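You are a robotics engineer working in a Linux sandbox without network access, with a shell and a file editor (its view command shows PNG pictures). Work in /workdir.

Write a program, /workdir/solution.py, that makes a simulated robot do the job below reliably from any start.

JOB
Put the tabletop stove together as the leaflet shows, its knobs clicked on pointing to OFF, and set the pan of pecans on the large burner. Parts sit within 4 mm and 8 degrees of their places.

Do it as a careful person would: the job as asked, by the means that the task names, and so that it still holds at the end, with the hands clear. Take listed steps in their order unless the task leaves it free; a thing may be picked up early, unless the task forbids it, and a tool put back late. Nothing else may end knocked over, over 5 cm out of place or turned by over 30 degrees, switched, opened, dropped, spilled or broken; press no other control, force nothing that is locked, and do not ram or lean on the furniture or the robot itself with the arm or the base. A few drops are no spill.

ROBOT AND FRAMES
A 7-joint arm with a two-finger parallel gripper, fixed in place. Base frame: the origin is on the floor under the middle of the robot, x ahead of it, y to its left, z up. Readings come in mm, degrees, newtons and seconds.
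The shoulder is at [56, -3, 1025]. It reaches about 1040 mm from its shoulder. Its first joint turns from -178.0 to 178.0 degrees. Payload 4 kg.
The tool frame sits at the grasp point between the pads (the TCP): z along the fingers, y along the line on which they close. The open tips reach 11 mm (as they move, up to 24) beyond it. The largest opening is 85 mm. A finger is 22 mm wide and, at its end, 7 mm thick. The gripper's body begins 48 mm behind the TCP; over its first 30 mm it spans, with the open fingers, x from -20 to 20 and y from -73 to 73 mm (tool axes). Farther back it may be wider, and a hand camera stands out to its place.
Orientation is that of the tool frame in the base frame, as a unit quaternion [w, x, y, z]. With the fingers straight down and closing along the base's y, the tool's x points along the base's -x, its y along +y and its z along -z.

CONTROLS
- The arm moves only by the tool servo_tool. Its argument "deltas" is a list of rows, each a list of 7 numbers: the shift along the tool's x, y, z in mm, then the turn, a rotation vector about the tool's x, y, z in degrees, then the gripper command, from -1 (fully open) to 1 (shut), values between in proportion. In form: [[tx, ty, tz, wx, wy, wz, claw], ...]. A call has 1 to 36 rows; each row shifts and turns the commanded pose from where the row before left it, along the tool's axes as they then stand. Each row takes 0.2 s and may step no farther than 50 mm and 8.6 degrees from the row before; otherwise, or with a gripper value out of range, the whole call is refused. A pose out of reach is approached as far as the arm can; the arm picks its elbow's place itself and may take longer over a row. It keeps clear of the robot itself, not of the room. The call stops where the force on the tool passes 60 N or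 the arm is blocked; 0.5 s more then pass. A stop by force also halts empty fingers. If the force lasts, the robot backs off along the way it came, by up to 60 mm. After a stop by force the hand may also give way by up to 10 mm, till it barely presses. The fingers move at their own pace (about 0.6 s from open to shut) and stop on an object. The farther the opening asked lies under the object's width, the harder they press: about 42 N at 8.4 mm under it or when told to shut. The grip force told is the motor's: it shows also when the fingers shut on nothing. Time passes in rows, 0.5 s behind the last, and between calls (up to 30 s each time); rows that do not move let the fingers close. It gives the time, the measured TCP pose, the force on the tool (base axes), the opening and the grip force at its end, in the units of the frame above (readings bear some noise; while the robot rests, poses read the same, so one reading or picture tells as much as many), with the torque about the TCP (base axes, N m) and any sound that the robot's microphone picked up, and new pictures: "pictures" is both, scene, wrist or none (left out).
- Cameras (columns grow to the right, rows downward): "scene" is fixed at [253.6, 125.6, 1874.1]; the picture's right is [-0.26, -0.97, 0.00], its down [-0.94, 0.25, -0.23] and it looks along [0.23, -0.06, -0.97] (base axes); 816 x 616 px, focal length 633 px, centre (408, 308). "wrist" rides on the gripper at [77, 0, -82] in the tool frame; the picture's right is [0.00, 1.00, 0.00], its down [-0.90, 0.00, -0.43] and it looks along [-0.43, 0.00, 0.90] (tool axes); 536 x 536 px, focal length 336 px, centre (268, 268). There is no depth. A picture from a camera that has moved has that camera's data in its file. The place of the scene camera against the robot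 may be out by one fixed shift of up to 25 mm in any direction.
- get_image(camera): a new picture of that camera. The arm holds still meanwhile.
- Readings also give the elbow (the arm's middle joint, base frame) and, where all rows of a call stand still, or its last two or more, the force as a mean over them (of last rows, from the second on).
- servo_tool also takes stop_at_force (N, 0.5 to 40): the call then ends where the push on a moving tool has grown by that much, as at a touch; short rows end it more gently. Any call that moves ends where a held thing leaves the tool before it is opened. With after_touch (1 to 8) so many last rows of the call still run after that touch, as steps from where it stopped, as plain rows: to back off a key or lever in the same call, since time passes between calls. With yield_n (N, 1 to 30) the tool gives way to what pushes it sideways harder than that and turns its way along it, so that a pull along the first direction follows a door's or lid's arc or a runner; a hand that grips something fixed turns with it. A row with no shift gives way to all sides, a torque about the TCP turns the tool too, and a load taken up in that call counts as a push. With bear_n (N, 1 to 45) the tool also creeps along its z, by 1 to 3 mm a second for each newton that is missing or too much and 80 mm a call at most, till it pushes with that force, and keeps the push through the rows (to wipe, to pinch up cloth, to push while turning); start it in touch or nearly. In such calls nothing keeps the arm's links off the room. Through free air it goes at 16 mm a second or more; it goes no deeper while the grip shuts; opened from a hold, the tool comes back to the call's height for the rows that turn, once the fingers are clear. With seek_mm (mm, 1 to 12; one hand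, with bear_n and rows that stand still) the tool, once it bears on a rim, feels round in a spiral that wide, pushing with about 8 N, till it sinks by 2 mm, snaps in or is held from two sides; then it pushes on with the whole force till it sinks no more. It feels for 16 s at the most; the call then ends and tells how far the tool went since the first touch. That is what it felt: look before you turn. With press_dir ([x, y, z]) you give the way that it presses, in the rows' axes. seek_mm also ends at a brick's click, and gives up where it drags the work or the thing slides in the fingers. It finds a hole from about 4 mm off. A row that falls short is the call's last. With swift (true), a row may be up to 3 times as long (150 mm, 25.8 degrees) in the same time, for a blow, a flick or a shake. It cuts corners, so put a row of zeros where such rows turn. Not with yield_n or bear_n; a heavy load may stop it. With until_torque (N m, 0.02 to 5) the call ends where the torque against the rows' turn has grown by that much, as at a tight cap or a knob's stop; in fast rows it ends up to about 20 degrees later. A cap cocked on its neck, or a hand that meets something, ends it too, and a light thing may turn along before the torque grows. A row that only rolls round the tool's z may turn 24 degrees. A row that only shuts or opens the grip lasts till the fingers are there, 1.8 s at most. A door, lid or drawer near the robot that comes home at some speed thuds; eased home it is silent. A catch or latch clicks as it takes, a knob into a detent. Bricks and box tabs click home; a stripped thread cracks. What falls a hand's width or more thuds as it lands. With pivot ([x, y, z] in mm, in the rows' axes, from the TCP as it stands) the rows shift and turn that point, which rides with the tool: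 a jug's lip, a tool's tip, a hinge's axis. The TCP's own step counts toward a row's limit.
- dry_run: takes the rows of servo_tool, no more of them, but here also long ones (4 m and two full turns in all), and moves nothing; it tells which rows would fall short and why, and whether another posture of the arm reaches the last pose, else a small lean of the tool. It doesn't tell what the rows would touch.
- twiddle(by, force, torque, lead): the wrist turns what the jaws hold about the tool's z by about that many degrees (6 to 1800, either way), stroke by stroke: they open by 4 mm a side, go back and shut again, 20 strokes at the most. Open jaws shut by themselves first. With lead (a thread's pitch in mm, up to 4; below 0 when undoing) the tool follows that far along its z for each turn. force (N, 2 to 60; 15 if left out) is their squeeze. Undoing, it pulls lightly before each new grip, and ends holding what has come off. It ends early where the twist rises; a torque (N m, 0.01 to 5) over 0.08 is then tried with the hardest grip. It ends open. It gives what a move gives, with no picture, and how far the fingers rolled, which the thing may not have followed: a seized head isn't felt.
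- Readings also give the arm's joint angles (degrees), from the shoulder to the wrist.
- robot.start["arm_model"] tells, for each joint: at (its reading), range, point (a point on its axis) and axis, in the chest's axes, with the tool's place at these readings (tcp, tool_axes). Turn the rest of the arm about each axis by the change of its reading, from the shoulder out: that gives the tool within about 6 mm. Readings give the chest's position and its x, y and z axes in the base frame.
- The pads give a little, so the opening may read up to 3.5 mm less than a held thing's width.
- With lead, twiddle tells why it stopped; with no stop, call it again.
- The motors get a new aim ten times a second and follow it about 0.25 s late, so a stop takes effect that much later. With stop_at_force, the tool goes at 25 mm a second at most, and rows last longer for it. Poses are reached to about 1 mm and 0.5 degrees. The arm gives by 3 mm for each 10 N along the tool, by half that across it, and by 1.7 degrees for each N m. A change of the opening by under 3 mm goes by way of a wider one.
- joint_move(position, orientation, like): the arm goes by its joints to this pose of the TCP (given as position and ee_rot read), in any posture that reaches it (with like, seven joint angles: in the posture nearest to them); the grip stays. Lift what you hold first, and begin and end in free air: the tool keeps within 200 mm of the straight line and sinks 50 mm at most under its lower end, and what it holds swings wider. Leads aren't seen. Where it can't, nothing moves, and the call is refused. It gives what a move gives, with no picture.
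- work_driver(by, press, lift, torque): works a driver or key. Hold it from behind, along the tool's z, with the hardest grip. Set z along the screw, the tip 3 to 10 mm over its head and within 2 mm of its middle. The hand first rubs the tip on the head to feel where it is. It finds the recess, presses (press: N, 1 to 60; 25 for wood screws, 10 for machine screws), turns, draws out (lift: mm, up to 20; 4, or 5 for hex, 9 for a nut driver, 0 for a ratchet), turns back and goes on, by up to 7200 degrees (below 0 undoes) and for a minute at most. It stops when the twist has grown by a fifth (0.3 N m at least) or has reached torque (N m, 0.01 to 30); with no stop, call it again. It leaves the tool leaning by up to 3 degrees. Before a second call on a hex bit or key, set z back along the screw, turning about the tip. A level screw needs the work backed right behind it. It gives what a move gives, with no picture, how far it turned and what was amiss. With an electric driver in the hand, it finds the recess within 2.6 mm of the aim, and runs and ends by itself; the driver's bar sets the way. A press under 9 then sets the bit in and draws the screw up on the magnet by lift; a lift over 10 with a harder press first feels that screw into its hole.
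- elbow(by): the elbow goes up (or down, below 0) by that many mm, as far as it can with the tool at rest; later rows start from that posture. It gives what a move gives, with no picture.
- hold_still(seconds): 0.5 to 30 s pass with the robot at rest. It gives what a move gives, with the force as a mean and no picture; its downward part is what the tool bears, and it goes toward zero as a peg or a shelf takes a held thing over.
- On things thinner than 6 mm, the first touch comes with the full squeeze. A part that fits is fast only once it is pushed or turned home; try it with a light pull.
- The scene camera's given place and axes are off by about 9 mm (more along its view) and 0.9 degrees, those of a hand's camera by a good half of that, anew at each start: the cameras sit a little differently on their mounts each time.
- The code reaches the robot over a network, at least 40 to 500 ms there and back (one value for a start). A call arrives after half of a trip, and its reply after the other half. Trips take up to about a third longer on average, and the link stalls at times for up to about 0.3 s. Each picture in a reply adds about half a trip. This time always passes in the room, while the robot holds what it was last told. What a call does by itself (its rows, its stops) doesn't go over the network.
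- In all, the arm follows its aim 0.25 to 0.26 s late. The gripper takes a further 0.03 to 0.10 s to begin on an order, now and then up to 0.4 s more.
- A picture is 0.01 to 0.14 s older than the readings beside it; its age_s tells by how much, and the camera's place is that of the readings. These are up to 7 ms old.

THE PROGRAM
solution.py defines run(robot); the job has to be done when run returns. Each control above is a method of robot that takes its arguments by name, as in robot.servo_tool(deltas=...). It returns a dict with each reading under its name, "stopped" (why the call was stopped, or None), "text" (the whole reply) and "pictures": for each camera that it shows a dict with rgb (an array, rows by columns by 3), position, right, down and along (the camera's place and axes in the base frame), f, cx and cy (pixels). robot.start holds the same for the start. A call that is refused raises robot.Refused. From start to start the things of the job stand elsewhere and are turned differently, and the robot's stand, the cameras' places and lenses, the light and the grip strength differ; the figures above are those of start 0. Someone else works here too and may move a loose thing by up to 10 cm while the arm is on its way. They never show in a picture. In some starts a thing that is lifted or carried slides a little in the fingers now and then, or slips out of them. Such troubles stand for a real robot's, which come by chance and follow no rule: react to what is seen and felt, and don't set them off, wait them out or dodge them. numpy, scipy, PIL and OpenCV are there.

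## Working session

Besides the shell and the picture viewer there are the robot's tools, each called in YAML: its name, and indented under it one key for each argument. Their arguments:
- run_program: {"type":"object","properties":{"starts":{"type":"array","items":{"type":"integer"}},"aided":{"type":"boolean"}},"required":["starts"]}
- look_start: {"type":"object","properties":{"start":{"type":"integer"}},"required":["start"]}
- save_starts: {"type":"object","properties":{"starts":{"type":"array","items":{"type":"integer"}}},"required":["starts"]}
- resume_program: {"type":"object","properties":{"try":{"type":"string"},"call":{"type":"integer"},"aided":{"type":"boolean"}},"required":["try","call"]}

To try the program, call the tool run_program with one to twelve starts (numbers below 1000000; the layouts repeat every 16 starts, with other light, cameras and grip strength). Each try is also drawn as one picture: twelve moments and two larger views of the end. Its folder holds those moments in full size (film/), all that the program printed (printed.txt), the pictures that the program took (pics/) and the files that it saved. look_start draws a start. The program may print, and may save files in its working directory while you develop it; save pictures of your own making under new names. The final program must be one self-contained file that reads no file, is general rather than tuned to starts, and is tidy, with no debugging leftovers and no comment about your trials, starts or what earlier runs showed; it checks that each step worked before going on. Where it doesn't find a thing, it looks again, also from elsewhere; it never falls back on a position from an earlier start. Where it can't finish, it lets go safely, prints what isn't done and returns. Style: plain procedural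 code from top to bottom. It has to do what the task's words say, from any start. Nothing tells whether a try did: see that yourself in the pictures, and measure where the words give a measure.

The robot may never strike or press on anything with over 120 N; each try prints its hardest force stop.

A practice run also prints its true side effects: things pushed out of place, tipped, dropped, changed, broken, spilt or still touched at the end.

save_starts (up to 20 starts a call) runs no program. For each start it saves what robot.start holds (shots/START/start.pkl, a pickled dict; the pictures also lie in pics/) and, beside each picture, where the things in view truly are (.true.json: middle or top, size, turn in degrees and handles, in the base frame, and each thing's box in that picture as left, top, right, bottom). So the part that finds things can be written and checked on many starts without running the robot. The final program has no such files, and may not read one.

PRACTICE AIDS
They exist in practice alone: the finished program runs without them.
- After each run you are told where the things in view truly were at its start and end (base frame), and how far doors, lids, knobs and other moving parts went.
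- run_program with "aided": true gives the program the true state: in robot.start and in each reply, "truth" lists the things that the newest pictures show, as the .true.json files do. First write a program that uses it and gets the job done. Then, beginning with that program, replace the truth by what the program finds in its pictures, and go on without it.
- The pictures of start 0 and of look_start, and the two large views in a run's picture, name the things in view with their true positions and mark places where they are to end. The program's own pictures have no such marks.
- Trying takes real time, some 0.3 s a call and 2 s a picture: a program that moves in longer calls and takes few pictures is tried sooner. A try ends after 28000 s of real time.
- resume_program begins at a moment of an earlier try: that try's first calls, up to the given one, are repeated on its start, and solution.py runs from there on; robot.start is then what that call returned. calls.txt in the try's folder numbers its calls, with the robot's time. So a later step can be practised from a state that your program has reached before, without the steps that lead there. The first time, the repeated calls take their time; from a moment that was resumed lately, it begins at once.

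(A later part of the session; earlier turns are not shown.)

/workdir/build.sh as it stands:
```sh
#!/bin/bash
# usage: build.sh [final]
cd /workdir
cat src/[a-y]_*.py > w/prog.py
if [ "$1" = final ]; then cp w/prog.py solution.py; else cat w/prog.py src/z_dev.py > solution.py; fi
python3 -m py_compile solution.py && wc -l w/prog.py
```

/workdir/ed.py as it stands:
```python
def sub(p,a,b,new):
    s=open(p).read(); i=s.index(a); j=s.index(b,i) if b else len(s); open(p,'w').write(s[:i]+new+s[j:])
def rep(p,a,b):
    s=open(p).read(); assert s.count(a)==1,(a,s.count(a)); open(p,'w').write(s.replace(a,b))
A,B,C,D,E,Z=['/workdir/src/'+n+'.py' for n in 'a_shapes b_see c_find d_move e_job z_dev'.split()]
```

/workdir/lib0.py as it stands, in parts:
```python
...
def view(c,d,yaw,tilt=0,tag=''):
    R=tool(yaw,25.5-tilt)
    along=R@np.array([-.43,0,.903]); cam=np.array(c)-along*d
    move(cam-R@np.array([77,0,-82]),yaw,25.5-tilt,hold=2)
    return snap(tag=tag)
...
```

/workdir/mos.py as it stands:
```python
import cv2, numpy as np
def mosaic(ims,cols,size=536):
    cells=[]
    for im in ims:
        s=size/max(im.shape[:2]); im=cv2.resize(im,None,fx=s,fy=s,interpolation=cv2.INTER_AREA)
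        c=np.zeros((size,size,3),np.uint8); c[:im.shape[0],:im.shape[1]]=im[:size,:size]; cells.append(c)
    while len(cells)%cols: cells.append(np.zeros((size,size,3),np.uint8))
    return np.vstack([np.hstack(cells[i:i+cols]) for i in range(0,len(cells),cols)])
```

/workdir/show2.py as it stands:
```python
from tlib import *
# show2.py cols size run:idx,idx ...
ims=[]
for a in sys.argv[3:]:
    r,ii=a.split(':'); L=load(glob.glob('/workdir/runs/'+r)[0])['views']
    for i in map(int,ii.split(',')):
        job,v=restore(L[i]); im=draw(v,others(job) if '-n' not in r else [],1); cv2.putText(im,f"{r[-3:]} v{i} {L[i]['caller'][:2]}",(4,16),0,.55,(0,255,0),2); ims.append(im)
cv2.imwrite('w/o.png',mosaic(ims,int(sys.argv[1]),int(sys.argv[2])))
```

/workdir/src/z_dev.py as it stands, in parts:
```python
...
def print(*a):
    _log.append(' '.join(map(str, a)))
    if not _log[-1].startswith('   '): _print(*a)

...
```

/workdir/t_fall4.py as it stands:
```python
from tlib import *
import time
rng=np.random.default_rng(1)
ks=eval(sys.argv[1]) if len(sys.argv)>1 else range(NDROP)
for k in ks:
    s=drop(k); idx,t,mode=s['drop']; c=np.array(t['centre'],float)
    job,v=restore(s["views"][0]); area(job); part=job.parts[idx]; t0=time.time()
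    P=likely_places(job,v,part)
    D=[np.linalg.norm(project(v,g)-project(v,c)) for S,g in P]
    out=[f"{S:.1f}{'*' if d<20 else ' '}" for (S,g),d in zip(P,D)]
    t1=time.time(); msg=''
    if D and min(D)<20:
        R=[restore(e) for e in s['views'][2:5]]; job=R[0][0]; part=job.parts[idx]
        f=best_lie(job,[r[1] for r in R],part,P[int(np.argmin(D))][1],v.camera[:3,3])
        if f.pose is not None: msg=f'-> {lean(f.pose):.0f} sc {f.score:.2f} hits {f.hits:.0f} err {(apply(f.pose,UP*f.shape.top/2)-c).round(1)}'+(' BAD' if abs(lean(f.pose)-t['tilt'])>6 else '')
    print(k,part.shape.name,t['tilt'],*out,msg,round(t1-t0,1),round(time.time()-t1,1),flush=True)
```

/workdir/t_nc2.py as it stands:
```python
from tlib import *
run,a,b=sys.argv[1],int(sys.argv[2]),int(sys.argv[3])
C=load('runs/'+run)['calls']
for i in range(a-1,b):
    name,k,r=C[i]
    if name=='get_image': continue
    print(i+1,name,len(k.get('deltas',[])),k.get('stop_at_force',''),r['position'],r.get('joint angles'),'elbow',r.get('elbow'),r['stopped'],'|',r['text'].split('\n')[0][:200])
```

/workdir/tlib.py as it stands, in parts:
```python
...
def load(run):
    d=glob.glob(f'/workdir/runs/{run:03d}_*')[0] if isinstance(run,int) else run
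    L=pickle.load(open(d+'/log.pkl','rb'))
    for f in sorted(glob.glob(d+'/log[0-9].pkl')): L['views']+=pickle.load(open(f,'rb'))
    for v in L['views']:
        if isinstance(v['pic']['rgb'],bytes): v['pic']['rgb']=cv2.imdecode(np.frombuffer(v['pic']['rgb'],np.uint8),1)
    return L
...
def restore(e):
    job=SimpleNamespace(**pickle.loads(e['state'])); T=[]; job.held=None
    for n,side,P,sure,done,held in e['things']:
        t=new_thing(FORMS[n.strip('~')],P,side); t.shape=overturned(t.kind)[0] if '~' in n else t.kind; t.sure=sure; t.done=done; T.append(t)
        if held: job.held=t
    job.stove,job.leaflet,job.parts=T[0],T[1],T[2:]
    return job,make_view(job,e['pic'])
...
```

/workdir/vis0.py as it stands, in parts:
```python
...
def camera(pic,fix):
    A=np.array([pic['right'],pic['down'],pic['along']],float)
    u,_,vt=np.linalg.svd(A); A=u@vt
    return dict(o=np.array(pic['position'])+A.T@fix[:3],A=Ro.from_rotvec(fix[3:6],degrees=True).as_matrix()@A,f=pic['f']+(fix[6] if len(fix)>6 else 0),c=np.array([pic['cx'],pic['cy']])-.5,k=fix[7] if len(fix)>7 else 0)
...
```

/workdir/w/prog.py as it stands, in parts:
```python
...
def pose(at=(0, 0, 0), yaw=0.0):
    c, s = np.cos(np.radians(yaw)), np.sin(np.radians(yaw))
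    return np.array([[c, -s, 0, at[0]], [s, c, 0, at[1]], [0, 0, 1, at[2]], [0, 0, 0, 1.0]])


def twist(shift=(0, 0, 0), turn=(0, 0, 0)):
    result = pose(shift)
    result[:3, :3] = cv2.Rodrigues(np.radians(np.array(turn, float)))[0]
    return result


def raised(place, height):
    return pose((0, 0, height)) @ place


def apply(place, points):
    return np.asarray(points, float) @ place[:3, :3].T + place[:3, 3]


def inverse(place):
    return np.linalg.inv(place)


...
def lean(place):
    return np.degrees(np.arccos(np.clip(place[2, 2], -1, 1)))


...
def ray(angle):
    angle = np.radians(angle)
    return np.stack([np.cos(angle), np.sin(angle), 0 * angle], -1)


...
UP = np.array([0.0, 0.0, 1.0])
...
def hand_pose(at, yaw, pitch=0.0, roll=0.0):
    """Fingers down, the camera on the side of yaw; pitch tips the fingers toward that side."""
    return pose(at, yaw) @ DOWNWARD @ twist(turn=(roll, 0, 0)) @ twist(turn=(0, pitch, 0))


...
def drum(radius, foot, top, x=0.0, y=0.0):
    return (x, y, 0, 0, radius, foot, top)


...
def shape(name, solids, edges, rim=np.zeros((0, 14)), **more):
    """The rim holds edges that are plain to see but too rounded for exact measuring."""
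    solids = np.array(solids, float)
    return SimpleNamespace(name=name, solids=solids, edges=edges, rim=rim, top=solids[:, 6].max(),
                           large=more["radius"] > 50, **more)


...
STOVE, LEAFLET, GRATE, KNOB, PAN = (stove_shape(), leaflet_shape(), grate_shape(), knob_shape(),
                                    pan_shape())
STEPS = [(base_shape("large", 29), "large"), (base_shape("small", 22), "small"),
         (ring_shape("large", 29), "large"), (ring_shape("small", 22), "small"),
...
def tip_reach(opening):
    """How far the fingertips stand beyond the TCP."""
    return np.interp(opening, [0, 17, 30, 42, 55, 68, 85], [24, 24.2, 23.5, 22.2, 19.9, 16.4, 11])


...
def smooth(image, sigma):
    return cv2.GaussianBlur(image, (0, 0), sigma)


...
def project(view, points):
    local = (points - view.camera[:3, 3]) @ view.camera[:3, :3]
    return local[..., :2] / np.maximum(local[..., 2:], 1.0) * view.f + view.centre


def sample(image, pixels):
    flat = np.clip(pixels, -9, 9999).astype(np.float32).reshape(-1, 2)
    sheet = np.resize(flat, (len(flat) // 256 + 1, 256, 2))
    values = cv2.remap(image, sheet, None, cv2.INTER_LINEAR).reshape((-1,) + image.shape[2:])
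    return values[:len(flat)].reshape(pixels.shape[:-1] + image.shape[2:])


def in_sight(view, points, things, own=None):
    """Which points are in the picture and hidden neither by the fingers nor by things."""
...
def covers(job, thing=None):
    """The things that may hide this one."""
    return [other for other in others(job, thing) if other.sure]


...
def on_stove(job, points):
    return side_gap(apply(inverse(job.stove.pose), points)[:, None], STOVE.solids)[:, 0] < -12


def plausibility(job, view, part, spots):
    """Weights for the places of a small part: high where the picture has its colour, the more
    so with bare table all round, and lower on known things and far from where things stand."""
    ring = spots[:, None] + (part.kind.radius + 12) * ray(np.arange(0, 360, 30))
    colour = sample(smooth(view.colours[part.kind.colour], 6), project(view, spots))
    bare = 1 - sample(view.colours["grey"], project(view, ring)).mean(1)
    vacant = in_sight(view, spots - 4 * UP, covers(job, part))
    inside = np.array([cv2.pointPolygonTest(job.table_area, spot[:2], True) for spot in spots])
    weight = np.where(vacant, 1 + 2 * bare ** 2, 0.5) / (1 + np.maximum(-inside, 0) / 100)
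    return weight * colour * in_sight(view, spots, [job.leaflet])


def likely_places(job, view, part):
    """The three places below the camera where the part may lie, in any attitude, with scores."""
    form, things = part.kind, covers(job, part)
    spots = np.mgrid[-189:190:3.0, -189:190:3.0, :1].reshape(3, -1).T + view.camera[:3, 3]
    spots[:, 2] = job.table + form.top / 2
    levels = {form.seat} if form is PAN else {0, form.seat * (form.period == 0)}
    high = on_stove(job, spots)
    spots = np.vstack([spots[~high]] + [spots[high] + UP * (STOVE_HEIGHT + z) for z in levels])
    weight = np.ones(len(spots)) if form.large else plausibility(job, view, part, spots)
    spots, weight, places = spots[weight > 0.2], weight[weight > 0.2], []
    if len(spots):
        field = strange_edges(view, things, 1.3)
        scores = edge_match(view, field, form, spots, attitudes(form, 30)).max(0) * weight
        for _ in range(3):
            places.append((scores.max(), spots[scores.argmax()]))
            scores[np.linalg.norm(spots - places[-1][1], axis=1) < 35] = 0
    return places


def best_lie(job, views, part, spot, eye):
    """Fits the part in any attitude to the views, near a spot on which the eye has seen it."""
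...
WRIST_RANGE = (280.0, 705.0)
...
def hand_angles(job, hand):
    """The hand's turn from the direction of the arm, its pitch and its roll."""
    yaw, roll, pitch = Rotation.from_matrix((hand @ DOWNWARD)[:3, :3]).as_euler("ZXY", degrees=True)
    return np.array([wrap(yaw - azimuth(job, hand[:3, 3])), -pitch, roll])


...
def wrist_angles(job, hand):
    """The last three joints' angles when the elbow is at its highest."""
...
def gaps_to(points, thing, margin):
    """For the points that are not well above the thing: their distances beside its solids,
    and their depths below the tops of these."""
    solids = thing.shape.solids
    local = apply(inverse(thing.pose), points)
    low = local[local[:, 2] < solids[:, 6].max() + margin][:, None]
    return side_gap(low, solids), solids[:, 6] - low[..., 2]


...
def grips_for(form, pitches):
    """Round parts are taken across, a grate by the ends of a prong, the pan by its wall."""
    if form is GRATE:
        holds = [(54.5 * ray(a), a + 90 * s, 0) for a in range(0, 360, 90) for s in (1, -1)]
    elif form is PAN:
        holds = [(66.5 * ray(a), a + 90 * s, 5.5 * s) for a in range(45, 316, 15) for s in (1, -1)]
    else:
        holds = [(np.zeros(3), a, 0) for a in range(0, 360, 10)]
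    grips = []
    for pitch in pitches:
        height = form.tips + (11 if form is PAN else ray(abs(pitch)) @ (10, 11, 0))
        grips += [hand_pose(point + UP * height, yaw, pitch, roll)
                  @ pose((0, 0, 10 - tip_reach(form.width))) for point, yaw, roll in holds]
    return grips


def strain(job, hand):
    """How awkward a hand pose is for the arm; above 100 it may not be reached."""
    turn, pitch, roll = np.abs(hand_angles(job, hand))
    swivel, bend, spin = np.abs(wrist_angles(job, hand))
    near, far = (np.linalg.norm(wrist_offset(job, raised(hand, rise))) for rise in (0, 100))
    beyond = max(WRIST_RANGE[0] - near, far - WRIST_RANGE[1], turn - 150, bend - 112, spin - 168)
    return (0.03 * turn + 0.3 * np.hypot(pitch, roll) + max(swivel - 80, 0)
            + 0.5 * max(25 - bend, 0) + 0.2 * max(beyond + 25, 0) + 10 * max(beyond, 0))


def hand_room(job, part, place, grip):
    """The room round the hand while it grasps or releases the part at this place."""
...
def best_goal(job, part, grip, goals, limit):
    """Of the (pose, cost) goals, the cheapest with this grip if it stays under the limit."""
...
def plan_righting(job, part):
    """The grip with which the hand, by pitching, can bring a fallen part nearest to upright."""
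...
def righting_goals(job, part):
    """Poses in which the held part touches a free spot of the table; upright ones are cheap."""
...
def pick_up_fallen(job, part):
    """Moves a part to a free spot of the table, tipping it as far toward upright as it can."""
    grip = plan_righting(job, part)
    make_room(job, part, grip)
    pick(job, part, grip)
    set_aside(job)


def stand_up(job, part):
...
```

```bash
cd /workdir; for s in 416 412 414 413; do echo "== $s"; grep -A26 "DROP" runs/035_start$s/dev.txt | grep -v "stands_at\|stove_near\|review\|measure_held\|sits_at\|lower" | head -15 | cut -c1-200; done; echo == 417; grep -A14 "DROP" runs/035_start417/dev.txt | grep -v "stands_at\|stove_near\|review" | cut -c1-200
```

```text
== 416
DROP stove knob v 61 pitch 20 at [580. -31. 807.] [([514.0, 430.0, 752.0], 0), ([578.0, -36.0, 825.0], 90)]
Again: dropped.
   [196 t=501 v63] likely_places [(3.1, [579.0, -36.0, 819.0]), (2.5, [510.0, -180.0, 819.0]), (2.4, [609.0, -138.0, 819.0])]
   [202 t=524 v66] best_lie knob spot [578.6 -36.2 818.7] -> [578.8 -24.8 825.4] h-1.6 l89.2 sc 0.64 hits 166
   [202 t=524 v66] plan_righting knob pick [-86.9   0.8   1. ] wrist [-1.  49.7 88. ] room -0 strain 3
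   [202 t=524 v66] plan_grasp grate [554.   59.2 806.7] h-89.7 l0.1 pick [-0.2 -0.1  0. ] room 10 strain 0 | place [-21.4  -0.    0. ] room 41 strain 2
Again: the arm has not reached its pose.
Again: the arm has not reached its pose.
Again: the arm has not reached its pose.
Again: the arm has not reached its pose.
Again: the arm has not reached its pose.
Again: the arm has not reached its pose.
Again: the arm has not reached its pose.
Again: the arm has not reached its pose.
Again: the arm has not reached its pose.
== 412
DROP stove knob v 104 pitch 22 at [465.  86. 806.] [([271.0, 191.0, 752.0], 0), ([498.0, 79.0, 818.0], 180)]
Again: dropped.
   [317 t=911 v106] likely_places [(3.2, [503.0, 81.0, 818.0]), (2.6, [410.0, -3.0, 818.0]), (2.5, [407.0, 69.0, 818.0])]
   [323 t=934 v109] best_lie knob spot [503.5  80.8 818.3] -> [498.6  78.5 830.4] h179.9 l179.8 sc 0.78 hits 281
   [323 t=934 v109] plan_righting knob pick [ 78.3 -75.    0. ] wrist [-47.2 100.4 -27.3] room -5 strain 28
   [323 t=934 v109] plan_grasp grate [455.3  35.4 805.9] h0.5 l0.1 pick [3.3 0.  0.1] room 26 strain 0 | place [-28.6  -0.    0. ] room 40 strain 1
   [333 t=979] release at [455.3 275.3 740.2] h0.5 l0.2 left 0 low -0.4 [-28.5   0.1   0.3] [32.1, 36.9, 4.9, 103.9, -5.0, 39.2, -23.8]
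   [335 t=983 v111] set_aside done
   [343 t=1007 v115] best_lie knob spot [498.7  78.8 818.4] -> [498.8  78.7 830.3] h-179.9 l179.9 sc 0.74 hits 331
   [343 t=1007 v115] plan_righting knob pick [ 39.1 -55.    0. ] wrist [-22.1 111.6 -23.6] room 17 strain 23
Again: the arm has not reached its pose.
   [348 t=1029 v117] plan_grasp grate [455.4 275.4 740.3] h0.5 l0.0 pick [-28.6   0.    0. ] room 40 strain 1 | place [ 3.2  0.  -0. ] room 26 strain 0
== 414
DROP stove knob v 60 pitch 13 at [499.  83. 806.] [([460.0, 428.0, 752.0], 0), ([471.0, 94.0, 825.0], 90)]
Again: dropped.
   [189 t=463 v62] likely_places [(2.6, [472.0, 96.0, 818.0]), (2.5, [472.0, -39.0, 818.0]), (2.4, [475.0, -78.0, 818.0])]
   [195 t=487 v65] best_lie knob spot [471.6  95.8 817.9] -> [461.8 102.9 825.1] h47.3 l90.5 sc 0.77 hits 213
   [195 t=487 v65] plan_righting knob pick [-55.9   4.5  10.2] wrist [ 5.7 23.  49.6] room -13 strain 6
   [195 t=487 v65] plan_grasp grate [520.5 125.1 805.6] h90.2 l0.1 pick [-8.5  0.1  0.1] room 26 strain 0 | place [-29.2  -0.    0. ] room 39 strain 1
   [205 t=530] release at [609.9 364.6 739.7] h90.4 l0.3 left 0 low -0.7 [-29.5  -0.    0.1] [29.4, 56.3, 0.6, 60.2, -0.7, 63.4, -28.9]
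   [207 t=534 v67] set_aside done
   [215 t=559 v71] best_lie knob spot [470.4  94.6 822.3] -> [461.6 102.5 825.1] h47.2 l90.4 sc 0.76 hits 304
   [215 t=559 v71] plan_righting knob pick [-56.1   9.6  10.3] wrist [-9.2 18.2 67.4] room -12 strain 9
Again: the knob cannot be reached.
   [219 t=581 v73] plan_grasp grate [610.9 365.3 739.9] h90.1 l0.0 pick [-29.3  -0.    0. ] room 40 strain 1 | place [-8.7  0.  -0. ] room 26 strain 0
== 413
DROP stove knob v 60 pitch 23 at [660. 130. 806.] [([486.0, 379.0, 752.0], 0), ([673.0, 98.0, 827.0], 81)]
Again: dropped.
   [191 t=532 v62] likely_places [(2.5, [676.0, 102.0, 818.0]), (2.4, [574.0, 33.0, 818.0]), (2.1, [571.0, 117.0, 818.0])]
   [197 t=555 v65] best_lie knob spot [676.5 102.4 818. ] -> [673.7 109.8 824.1] h-6.4 l81.3 sc 0.86 hits 205
   [197 t=555 v65] plan_righting knob pick [-107.2   18.7   -0.3] wrist [-17.   79.4 119.8] room -12 strain 11
   [197 t=555 v65] plan_grasp grate [619.   76.5 806. ] h-90.2 l0.1 pick [-13.3  -0.    0.1] room 30 strain 0 | place [27.2 -0.   0. ] room 19 strain 1
   [207 t=600] release at [ 619.1 -343.8  744.9] h-90.3 l0.3 left 0 low 4.5 [27.   0.5 -0.3] [-20.1, 55.8, 16.6, 61.8, -15.1, 63.8, 35.9]
   [209 t=605 v67] set_aside done
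   [211 t=611 v68] likely_places [(3.1, [678.0, 101.0, 818.0]), (2.1, [693.0, 152.0, 818.0]), (2.0, [648.0, -49.0, 818.0])]
   [217 t=635 v71] best_lie knob spot [678.5 101.  818. ] -> [672.9 107.9 824.5] h1.0 l89.1 sc 0.74 hits 300
   [217 t=635 v71] plan_righting knob pick [-97.7  -4.  -10.9] wrist [ 5.  86.3 94.8] room -15 strain 74
Again: the knob cannot be reached.
   [221 t=657 v73] plan_grasp grate [ 620.1 -342.9  740. ] h-90.5 l0.0 pick [-56.4  -0.   -0. ] room 100 strain 2 | place [-2.2  0.  -0. ] room 27 strain 0
== 417
DROP stove knob v 60 pitch 22 at [568.  47. 806.] [([432.0, 219.0, 752.0], 0), ([608.0, 34.0, 825.0], 90)]
Again: dropped.
   [192 t=499 v62] likely_places [(3.1, [508.0, -124.0, 818.0]), (2.8, [610.0, -4.0, 818.0]), (2.6, [505.0, 74.0, 818.0])]
   [198 t=521 v65] best_lie knob spot [ 508.3 -124.2  818.4] -> None sc 0.00 hits 0
   [200 t=534 v66] likely_places [(3.1, [338.0, 205.0, 752.0]), (2.2, [506.0, 40.0, 818.0]), (2.1, [533.0, -98.0, 818.0])]
   [206 t=558 v69] best_lie knob spot [338.  205.4 752.4] -> None sc 0.00 hits 0
   [208 t=570 v70] likely_places [(2.5, [595.0, -7.0, 818.0]), (2.4, [634.0, 116.0, 818.0]), (2.2, [628.0, 77.0, 818.0])]
   [214 t=591 v73] best_lie knob spot [610.3  -4.2 818.4] -> None sc 0.00 hits 0
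   [216 t=600 v74] likely_places [(2.9, [532.0, -221.0, 818.0]), (1.9, [328.0, -203.0, 752.0]), (1.9, [610.0, -212.0, 818.0])]
   [222 t=624 v77] best_lie knob spot [ 532.4 -220.6  818.4] -> None sc 0.00 hits 0
   [224 t=636 v78] likely_places [(3.2, [594.0, -212.0, 818.0]), (1.8, [597.0, -104.0, 818.0]), (1.8, [630.0, -137.0, 818.0])]
   [230 t=658 v81] best_lie knob spot [ 594.2 -211.7  818.4] -> None sc 0.00 hits 0
   [233 t=674 v82] likely_places [(2.0, [332.0, 314.0, 752.0]), (1.9, [335.0, 470.0, 752.0]), (1.7, [335.0, 206.0, 752.0])]
```

```bash
cd /workdir; python t_nc2.py 035_start416 203 216 | cut -c1-330; echo; python t_nc2.py 035_start412 343 347 | cut -c1-330; python show2.py 4 400 035_start416:64,65,66,67,68 035_start414:69,70,71 035_start413:69,70,71 035_start417:62
```

```text
203 servo_tool 25  [553.5, 4.2, 954.7] [-5.0, 29.9, -8.6, 84.0, 4.8, 66.6, -4.2] elbow [267.7, -25.5, 1392.2] None | t: 540.9
205 servo_tool 11 5 [554.9, 4.7, 898.5] [-4.6, 33.7, -8.0, 88.9, 5.5, 58.0, -4.8] elbow [291.1, -21.6, 1373.4] None | t: 545.3
206 servo_tool 10 5 [555.7, 4.0, 874.5] [-4.8, 35.6, -8.0, 90.6, 5.5, 54.3, -4.6] elbow [304.5, -25.4, 1367.9] None | t: 548.0
208 servo_tool 3  [556.1, 4.6, 875.1] [-4.8, 35.5, -8.0, 90.6, 5.5, 54.3, -4.6] elbow [303.1, -24.9, 1369.5] None | t: 550.0
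209 servo_tool 23  [555.2, 4.8, 1222.7] [0.3, 31.0, -0.6, 31.1, 0.6, 117.8, -0.2] elbow [277.4, -5.5, 1385.2] None | t: 554.4
210 servo_tool 13  [554.7, 4.2, 1225.9] [-0.2, 30.9, -0.8, 30.8, 0.0, 118.0, -0.1] elbow [274.9, -4.9, 1386.8] None | t: 556.8
211 servo_tool 13  [554.1, 3.9, 1227.5] [-0.3, 30.5, -0.9, 31.0, 0.0, 117.7, -0.1] elbow [274.1, -6.5, 1386.2] None | t: 559.2
212 servo_tool 13  [553.0, 3.8, 1230.1] [0.0, 30.0, -0.7, 31.4, 0.4, 117.4, -0.1] elbow [268.9, -3.8, 1389.7] None | t: 561.6
213 servo_tool 13  [552.8, 3.1, 1231.7] [0.0, 30.2, -0.7, 30.7, 0.4, 117.9, 0.0] elbow [271.4, -4.8, 1389.3] None | t: 563.8
214 servo_tool 13  [552.3, 2.8, 1234.1] [-0.1, 29.9, -0.7, 30.7, 0.3, 117.8, 0.0] elbow [267.1, -7.1, 1390.5] None | t: 565.8
215 servo_tool 13  [551.6, 3.5, 1238.2] [-1.5, 29.5, -4.9, 30.7, 2.6, 117.5, -1.1] elbow [269.3, -8.9, 1391.3] None | t: 567.8
216 servo_tool 13  [551.2, 3.8, 1242.6] [-1.5, 29.6, -4.8, 29.8, 2.5, 118.1, -1.0] elbow [269.3, -8.9, 1391.3] None | t: 570.1

344 servo_tool 33  [504.2, 83.6, 915.8] [18.8, 61.2, 13.8, 46.6, -2.2, 117.2, 13.9] elbow [410.3, 115.1, 1224.3] None | t: 1019.7
345 servo_tool 17  [400.3, -55.8, 1066.8] [12.6, -8.4, 18.9, 112.7, 4.2, 57.4, -4.4] elbow [4.6, -16.7, 1444.2] None | t: 1023.9
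347 servo_tool 21  [419.0, 248.3, 956.6] [32.8, 12.1, -1.9, 114.1, 0.5, 36.0, -0.2] elbow [135.6, 43.5, 1437.2] None | t: 1029.4
```

View /workdir/w/o.png

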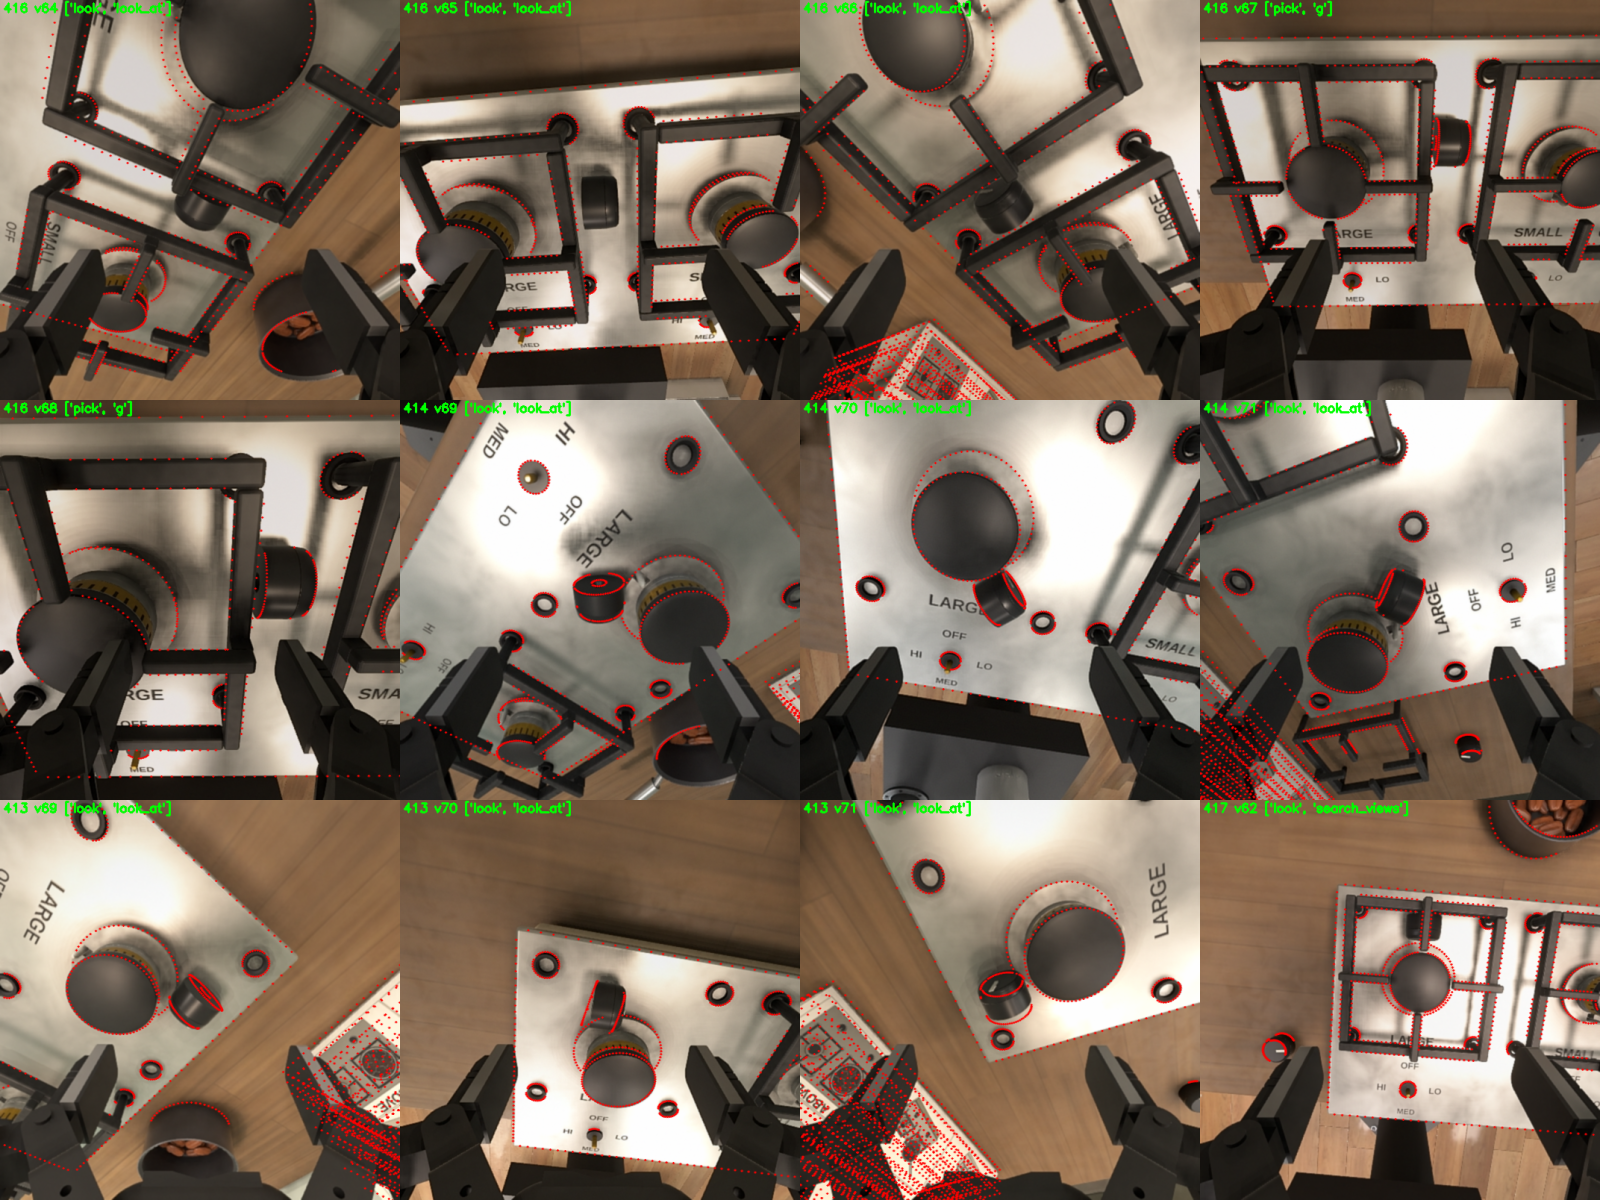

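```bash
cd /workdir; python - <<'EOF'
from ed import *
rep(D,'''    and their depths below the tops of these."""
    solids = thing.shape.solids
    local = apply(inverse(thing.pose), points)
''','''    and their depths below the tops of these. A thing on its side counts as an upright drum."""
    form, solids, place = thing.shape, thing.shape.solids, thing.pose
    if lean(place) > 30:
        solids = np.array([drum(form.radius, -form.radius, form.radius)])
        place = pose(apply(place, UP * form.top / 2))
    local = apply(inverse(place), points)
''')
rep(D,'''    beyond = max(WRIST_RANGE[0] - near, far - WRIST_RANGE[1], turn - 150, bend - 112, spin - 168)
''','''    beyond = max(WRIST_RANGE[0] - near, far - WRIST_RANGE[1], turn - 150, bend - 112, spin - 168,
                 wrist_angles(job, raised(hand, 100))[1] - 116)
''')
rep(D,'''    """Round parts are taken across, a grate by the ends of a prong, the pan by its wall."""
    if form is GRATE:
''','''    """Round parts are taken across, a grate by the ends of a prong, the pan by its wall."""
    tips = pose((0, 0, 10 - tip_reach(form.width)))
    if form is KNOB_BY_ENDS:
        return [pose(UP * form.top / 2, a) @ twist(turn=(roll, 0, 0)) @ tips
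                for a in range(0, 360, 10) for roll in (90, -90)]
    if form is GRATE:
''')
rep(D,'''        grips += [hand_pose(point + UP * height, yaw, pitch, roll)
                  @ pose((0, 0, 10 - tip_reach(form.width))) for point, yaw, roll in holds]
''','''        grips += [hand_pose(at + UP * height, yaw, pitch, roll) @ tips for at, yaw, roll in holds]
''')
rep(A,'''STEPS = [(base_shape''','''KNOB_BY_ENDS = SimpleNamespace(**{**vars(KNOB), "width": KNOB.top})
STEPS = [(base_shape''')
rep(E,'''    """Moves a part to a free spot of the table, tipping it as far toward upright as it can."""
    grip = plan_righting(job, part)
''','''    """Moves a part to a free spot of the table, tipping it as far toward upright as it can.
    A knob that has rolled against something is taken by its ends."""
    grip = plan_righting(job, part)
    if part.shape is KNOB and lean(part.pose) > 45 and hand_room(job, part, part.pose, grip)[0] < 2:
        part.shape = KNOB_BY_ENDS
        grip = plan_righting(job, part)
''')
sub(C,'def plausibility(job','def likely_places(','''def plausibility(job, view, part, spots):
    """Weights for the places of a small part: high where the picture has its colour, the more so
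    with bare table all round or, for a black part, where the stove's top looks dark; lower on
    known things and far from where things stand."""
    form, pixels = part.kind, project(view, spots)
    ring = spots[:, None] + (form.radius + 12) * ray(np.arange(0, 360, 30))
    bare = 1 - sample(view.colours["grey"], project(view, ring)).mean(1)
    dark = sample(view.colours["dim"], pixels) * on_stove(job, spots)
    weight = 1 + 2 * bare ** 2 + 2 * dark * (form.family in ("cap", "knob"))
    weight[~in_sight(view, spots - 4 * UP, covers(job, part))] = 0.5
    weight = weight[cKDTree(spots).query(spots, 37)[1]].mean(1)
    inside = np.array([cv2.pointPolygonTest(job.table_area, spot[:2], True) for spot in spots])
    colour = sample(smooth(view.colours[form.colour], 6), pixels)
    return weight * colour * in_sight(view, spots, [job.leaflet]) / (1 - np.minimum(inside, 0) / 100)


''')
EOF
./build.sh; awk 'length>100' src/[a-e]*.py; cat > t_ex5.py <<'EOF'
from tlib import *
for r,i,c in (('035_start417',62,(608,34,825)),('035_start417',66,(608,34,825)),('035_start417',70,(608,34,825)),('035_start416',63,(578,-36,825)),('035_start412',106,(498,79,818)),('035_start414',62,(471,94,825)),('035_start413',62,(673,98,827)),('033_start403',68,(471,-406,759))):
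    job,v=restore(load('runs/'+r)['views'][i]); k=[p for p in job.parts if not p.done][0]; t=time.time()
    print(r,i,[f"{s:.1f}{'*' if np.linalg.norm(project(v,g)-project(v,np.array(c,float)))<20 else ''}" for s,g in likely_places(job,v,k)],round(time.time()-t,1),flush=True)
for r,ii,sp in (('035_start414',(69,70,71),(470.4,94.6,822.3)),('035_start413',(69,70,71),(678.5,101,818)),('035_start416',(64,65,66),(578.6,-36.2,818.7))):
    L=load('runs/'+r)['views']; R=[restore(L[i]) for i in ii]; job=R[0][0]; k=job.parts[8]
    f=best_lie(job,[q[1] for q in R],k,np.array(sp),restore(L[ii[0]-1])[1].camera[:3,3]); k.pose=f.pose; k.sure=True; k.shape=KNOB_BY_ENDS
    g=plan_righting(job,k); gap,b=hand_room(job,k,k.pose,g); print(r,hand_angles(job,k.pose@g),gap,b and b.shape.name,strain(job,k.pose@g),(k.pose@g)[:3,3],apply(k.pose,UP*12))
    job.held=k; job.grip=g; goal,c=best_goal(job,k,g,righting_goals(job,k),250); print('   ',goal[:3,3],lean(goal),c,hand_angles(job,goal@g))
EOF
(OMP_NUM_THREADS=1 python t_ex5.py > w/a.txt 2>&1 & OMP_NUM_THREADS=1 python t_fall4.py "range(30)" > w/f4_after.txt 2>&1; wait); cat w/a.txt; cut -c13-60 w/f4_after.txt | paste - - | column -t -s$'\t'
```

```text
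1688 w/prog.py
    return weight * colour * in_sight(view, spots, [job.leaflet]) / (1 - np.minimum(inside, 0) / 100)
035_start417 62 ['6.4*', '2.8', '2.8'] 3.3
035_start417 66 ['4.0*', '3.5', '3.1'] 3.8
035_start417 70 ['3.6', '2.6', '2.5'] 1.4
035_start416 63 ['7.2*', '2.6', '2.5'] 4.2
035_start412 106 ['9.4*', '3.6', '2.6'] 3.8
035_start414 62 ['7.7*', '2.5', '2.4'] 5.7
035_start413 62 ['6.9*', '3.7', '2.4'] 2.7
033_start403 68 ['5.3*', '3.5', '2.9'] 2.3
035_start414 [33.78  0.27  0.35] 4.6007612229345725 large burner base 1.1455138199199155 [470.32  94.15 838.9 ] [470.3   94.25 825.08]
    [423.86 321.68 758.85] 90.00000000000001 97.3325541658809 [-0.07 -0.    0.  ]
035_start413 [-8.08 -0.92 -0.93] 1.6148215757303177 large burner base 0.6354970225855614 [673.31  96.11 838.51] [673.09  95.88 824.69]
    [608.81 299.16 759.02] 90.00000000000001 95.91685487888243 [-7.49 -0.    0.  ]
035_start416 [ 2.5  -1.03 -0.96] -4.931798673807222 grate 0.49681491748952 [578.85 -36.6  839.35] [578.59 -36.83 825.53]
    [574.81 286.45 759.66] 90.00000000000001 99.23768488789749 [-7.92 -0.    0.  ]bash: column: command not found
```

```bash
cd /workdir && awk 'length>100{print FILENAME": "FNR": "$0}' src/*.py; cut -c13-60 w/f4_after.txt | head -50; wc -l src/*.py
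```

```text
src/c_find.py: 254:     return weight * colour * in_sight(view, spots, [job.leaflet]) / (1 - np.minimum(inside, 0) / 100)
src/z_dev.py: 3: # ================================================================ development hooks (not in the final file)
src/z_dev.py: 33:                 print(f'   [{_D.n} t={_D.t:.0f}] !', r.get('stopped'), r.get('heard'), r.get('position'), r.get('opening'), r.get('contact_force'))
src/z_dev.py: 36:                 _D.views.append(dict(pic=r['pictures']['wrist'], truth=r.get('truth'), n=_D.n, caller=[_sy._getframe(i).f_code.co_name for i in range(2, 7)],
src/z_dev.py: 37:                     state=_pk.dumps({q: v for q, v in vars(j).items() if q not in ('robot', 'stove', 'leaflet', 'parts', 'held')}),
src/z_dev.py: 38:                     things=[(t.shape.name + '~' * (t.shape is not t.kind), t.side, t.pose, t.sure, t.done, t is j.held) for t in [j.stove, j.leaflet] + j.parts]))
src/z_dev.py: 45: _wrap('survey', lambda r, j: '\n' + '\n'.join(f'      {t.shape.name} {_p(t.pose)} {t.score:.2f}' for t in [j.leaflet] + j.parts))
src/z_dev.py: 47: _wrap('plan_grasp', lambda r, j, p, g: r and f'{p.shape.name} {_p(p.pose)} pick {hand_angles(j, p.pose @ r[0])} room {hand_room(j, p, p.pose, r[0])[0]:.0f} strain {strain(j, p.pose @ r[0]):.0f} | place {hand_angles(j, r[1] @ r[0])} room {hand_room(j, p, r[1], r[0])[0]:.0f} strain {strain(j, r[1] @ r[0]):.0f}')
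src/z_dev.py: 48: _wrap('best_lie', lambda r, j, v, p, s, e: f'{p.shape.name} spot {s} -> {_p(r.pose)} sc {r.score:.2f} hits {r.hits:.0f}')
src/z_dev.py: 50: _wrap('plan_righting', lambda r, j, p: f'{p.shape.name} pick {hand_angles(j, p.pose @ r)} wrist {wrist_angles(j, p.pose @ r)} room {hand_room(j, p, p.pose, r)[0]:.0f} strain {strain(j, p.pose @ r):.0f}')
src/z_dev.py: 54:     if a: print(f'   [{_D.n} t={_D.t:.0f}] release at', _p(job.held.pose), 'left', round(lean_left(job.held, job.held.pose)), 'low', round(lowest(job.held.shape, job.held.pose) - job.table, 1), hand_angles(job, job.hand), job.joints)
src/z_dev.py: 61: _wrap('measure_held', lambda r, j, v: f'{r} sc {_D.fit.score:.2f} slide {steps_of([inverse(_D.grip), inverse(j.grip)])[0]} op {j.opening}')
src/z_dev.py: 62: _wrap('lower', lambda r, j, g: f'{j.held.pose[2,3]-g[2,3]:.1f} {r} off {steps_of([g, j.held.pose])[0]} {j.heard}')
src/z_dev.py: 67: _wrap('sits_at', lambda r, j, v, p, g: f'{r} sc {_D.fit.score:.2f} {steps_of([g, p.pose])[0]} {p.shape.name}')
src/z_dev.py: 76:         print('calls', _D.n, 'views', len(_D.views), 'sim time', _D.t, 'cpu', round(_tm.process_time() - t0))
src/z_dev.py: 79:             v['pic'] = dict(v['pic'], rgb=cv2.imencode('.png', np.asarray(v['pic']['rgb']), [cv2.IMWRITE_PNG_COMPRESSION, 3])[1].tobytes())
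0 small burner base 0 8.7* 2.5  2.4   1.8 2.8
1 small burner cap 0 9.1* 4.3  2.7  -> 2 sc 0.68
2 knob 0 14.5* 5.2  3.8  -> 1 sc 0.64 hits 279 e
3 large burner base 0 14.1* 2.6  2.5  -> 0 sc 0.
4 large burner cap 8 6.1* 4.4* 3.0  -> 10 sc 0.7
5 small flame ring 0 3.7* 2.8  1.8  -> 1 sc 0.81
6 small burner base 0 4.7* 3.1  3.1  -> 0 sc 0.6
7 small flame ring 180 14.6* 1.3  1.0  -> 179 sc
8 small burner cap 180 11.1* 3.7  2.4  -> 180 sc
9 knob 17 7.1* 4.4  3.7  -> 16 sc 0.69 hits 277 
10 large burner cap 180  0.2 0.0
11 large burner base 35 13.3* 3.0  2.6  -> 35 sc
12 knob 0 5.7* 3.5  3.4  -> 0 sc 0.84 hits 354 e
13 small burner base 0 4.6* 3.0  2.3  -> 0 sc 0.
14 large burner base 180 12.5* 2.6  2.4  -> 180 
15 small burner cap 180 12.3* 2.3  2.0  -> 179 s
16 knob 90 6.4* 3.0  2.4  -> 89 sc 0.63 hits 250
17 large burner base 0 15.5* 2.1  2.1  -> 0 sc 0
18 small burner base 9 12.2* 1.7  1.4  -> 9 sc 0
19 large flame ring 0 11.8* 2.0  1.3  -> 0 sc 0.
20 small burner cap 0 9.5* 3.0  2.6  -> 1 sc 0.7
21 large burner cap 0 7.0* 3.3* 2.9  -> 1 sc 0.7
22 small flame ring 180 8.9* 2.3  2.1  -> 179 sc
23 knob 0 9.0* 5.2  3.5  -> 0 sc 0.72 hits 272 e
24 large flame ring 72 7.1  2.4* 2.2   3.5 4.7
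25 small burner base 0 11.2* 2.5  1.7  -> 0 sc 0
26 small burner cap 0 7.0* 3.8  2.9  -> 2 sc 0.6
27 large burner cap 180 12.8* 1.8  1.7  -> 180 s
28 knob 180 8.1* 3.8  2.6  -> 179 sc 0.79 hits 3
29 large burner base 0 14.9* 3.1  2.4  -> 0 sc 0
  334 src/a_shapes.py
  226 src/b_see.py
  297 src/c_find.py
  352 src/d_move.py
  479 src/e_job.py
   82 src/z_dev.py
 1770 total
```

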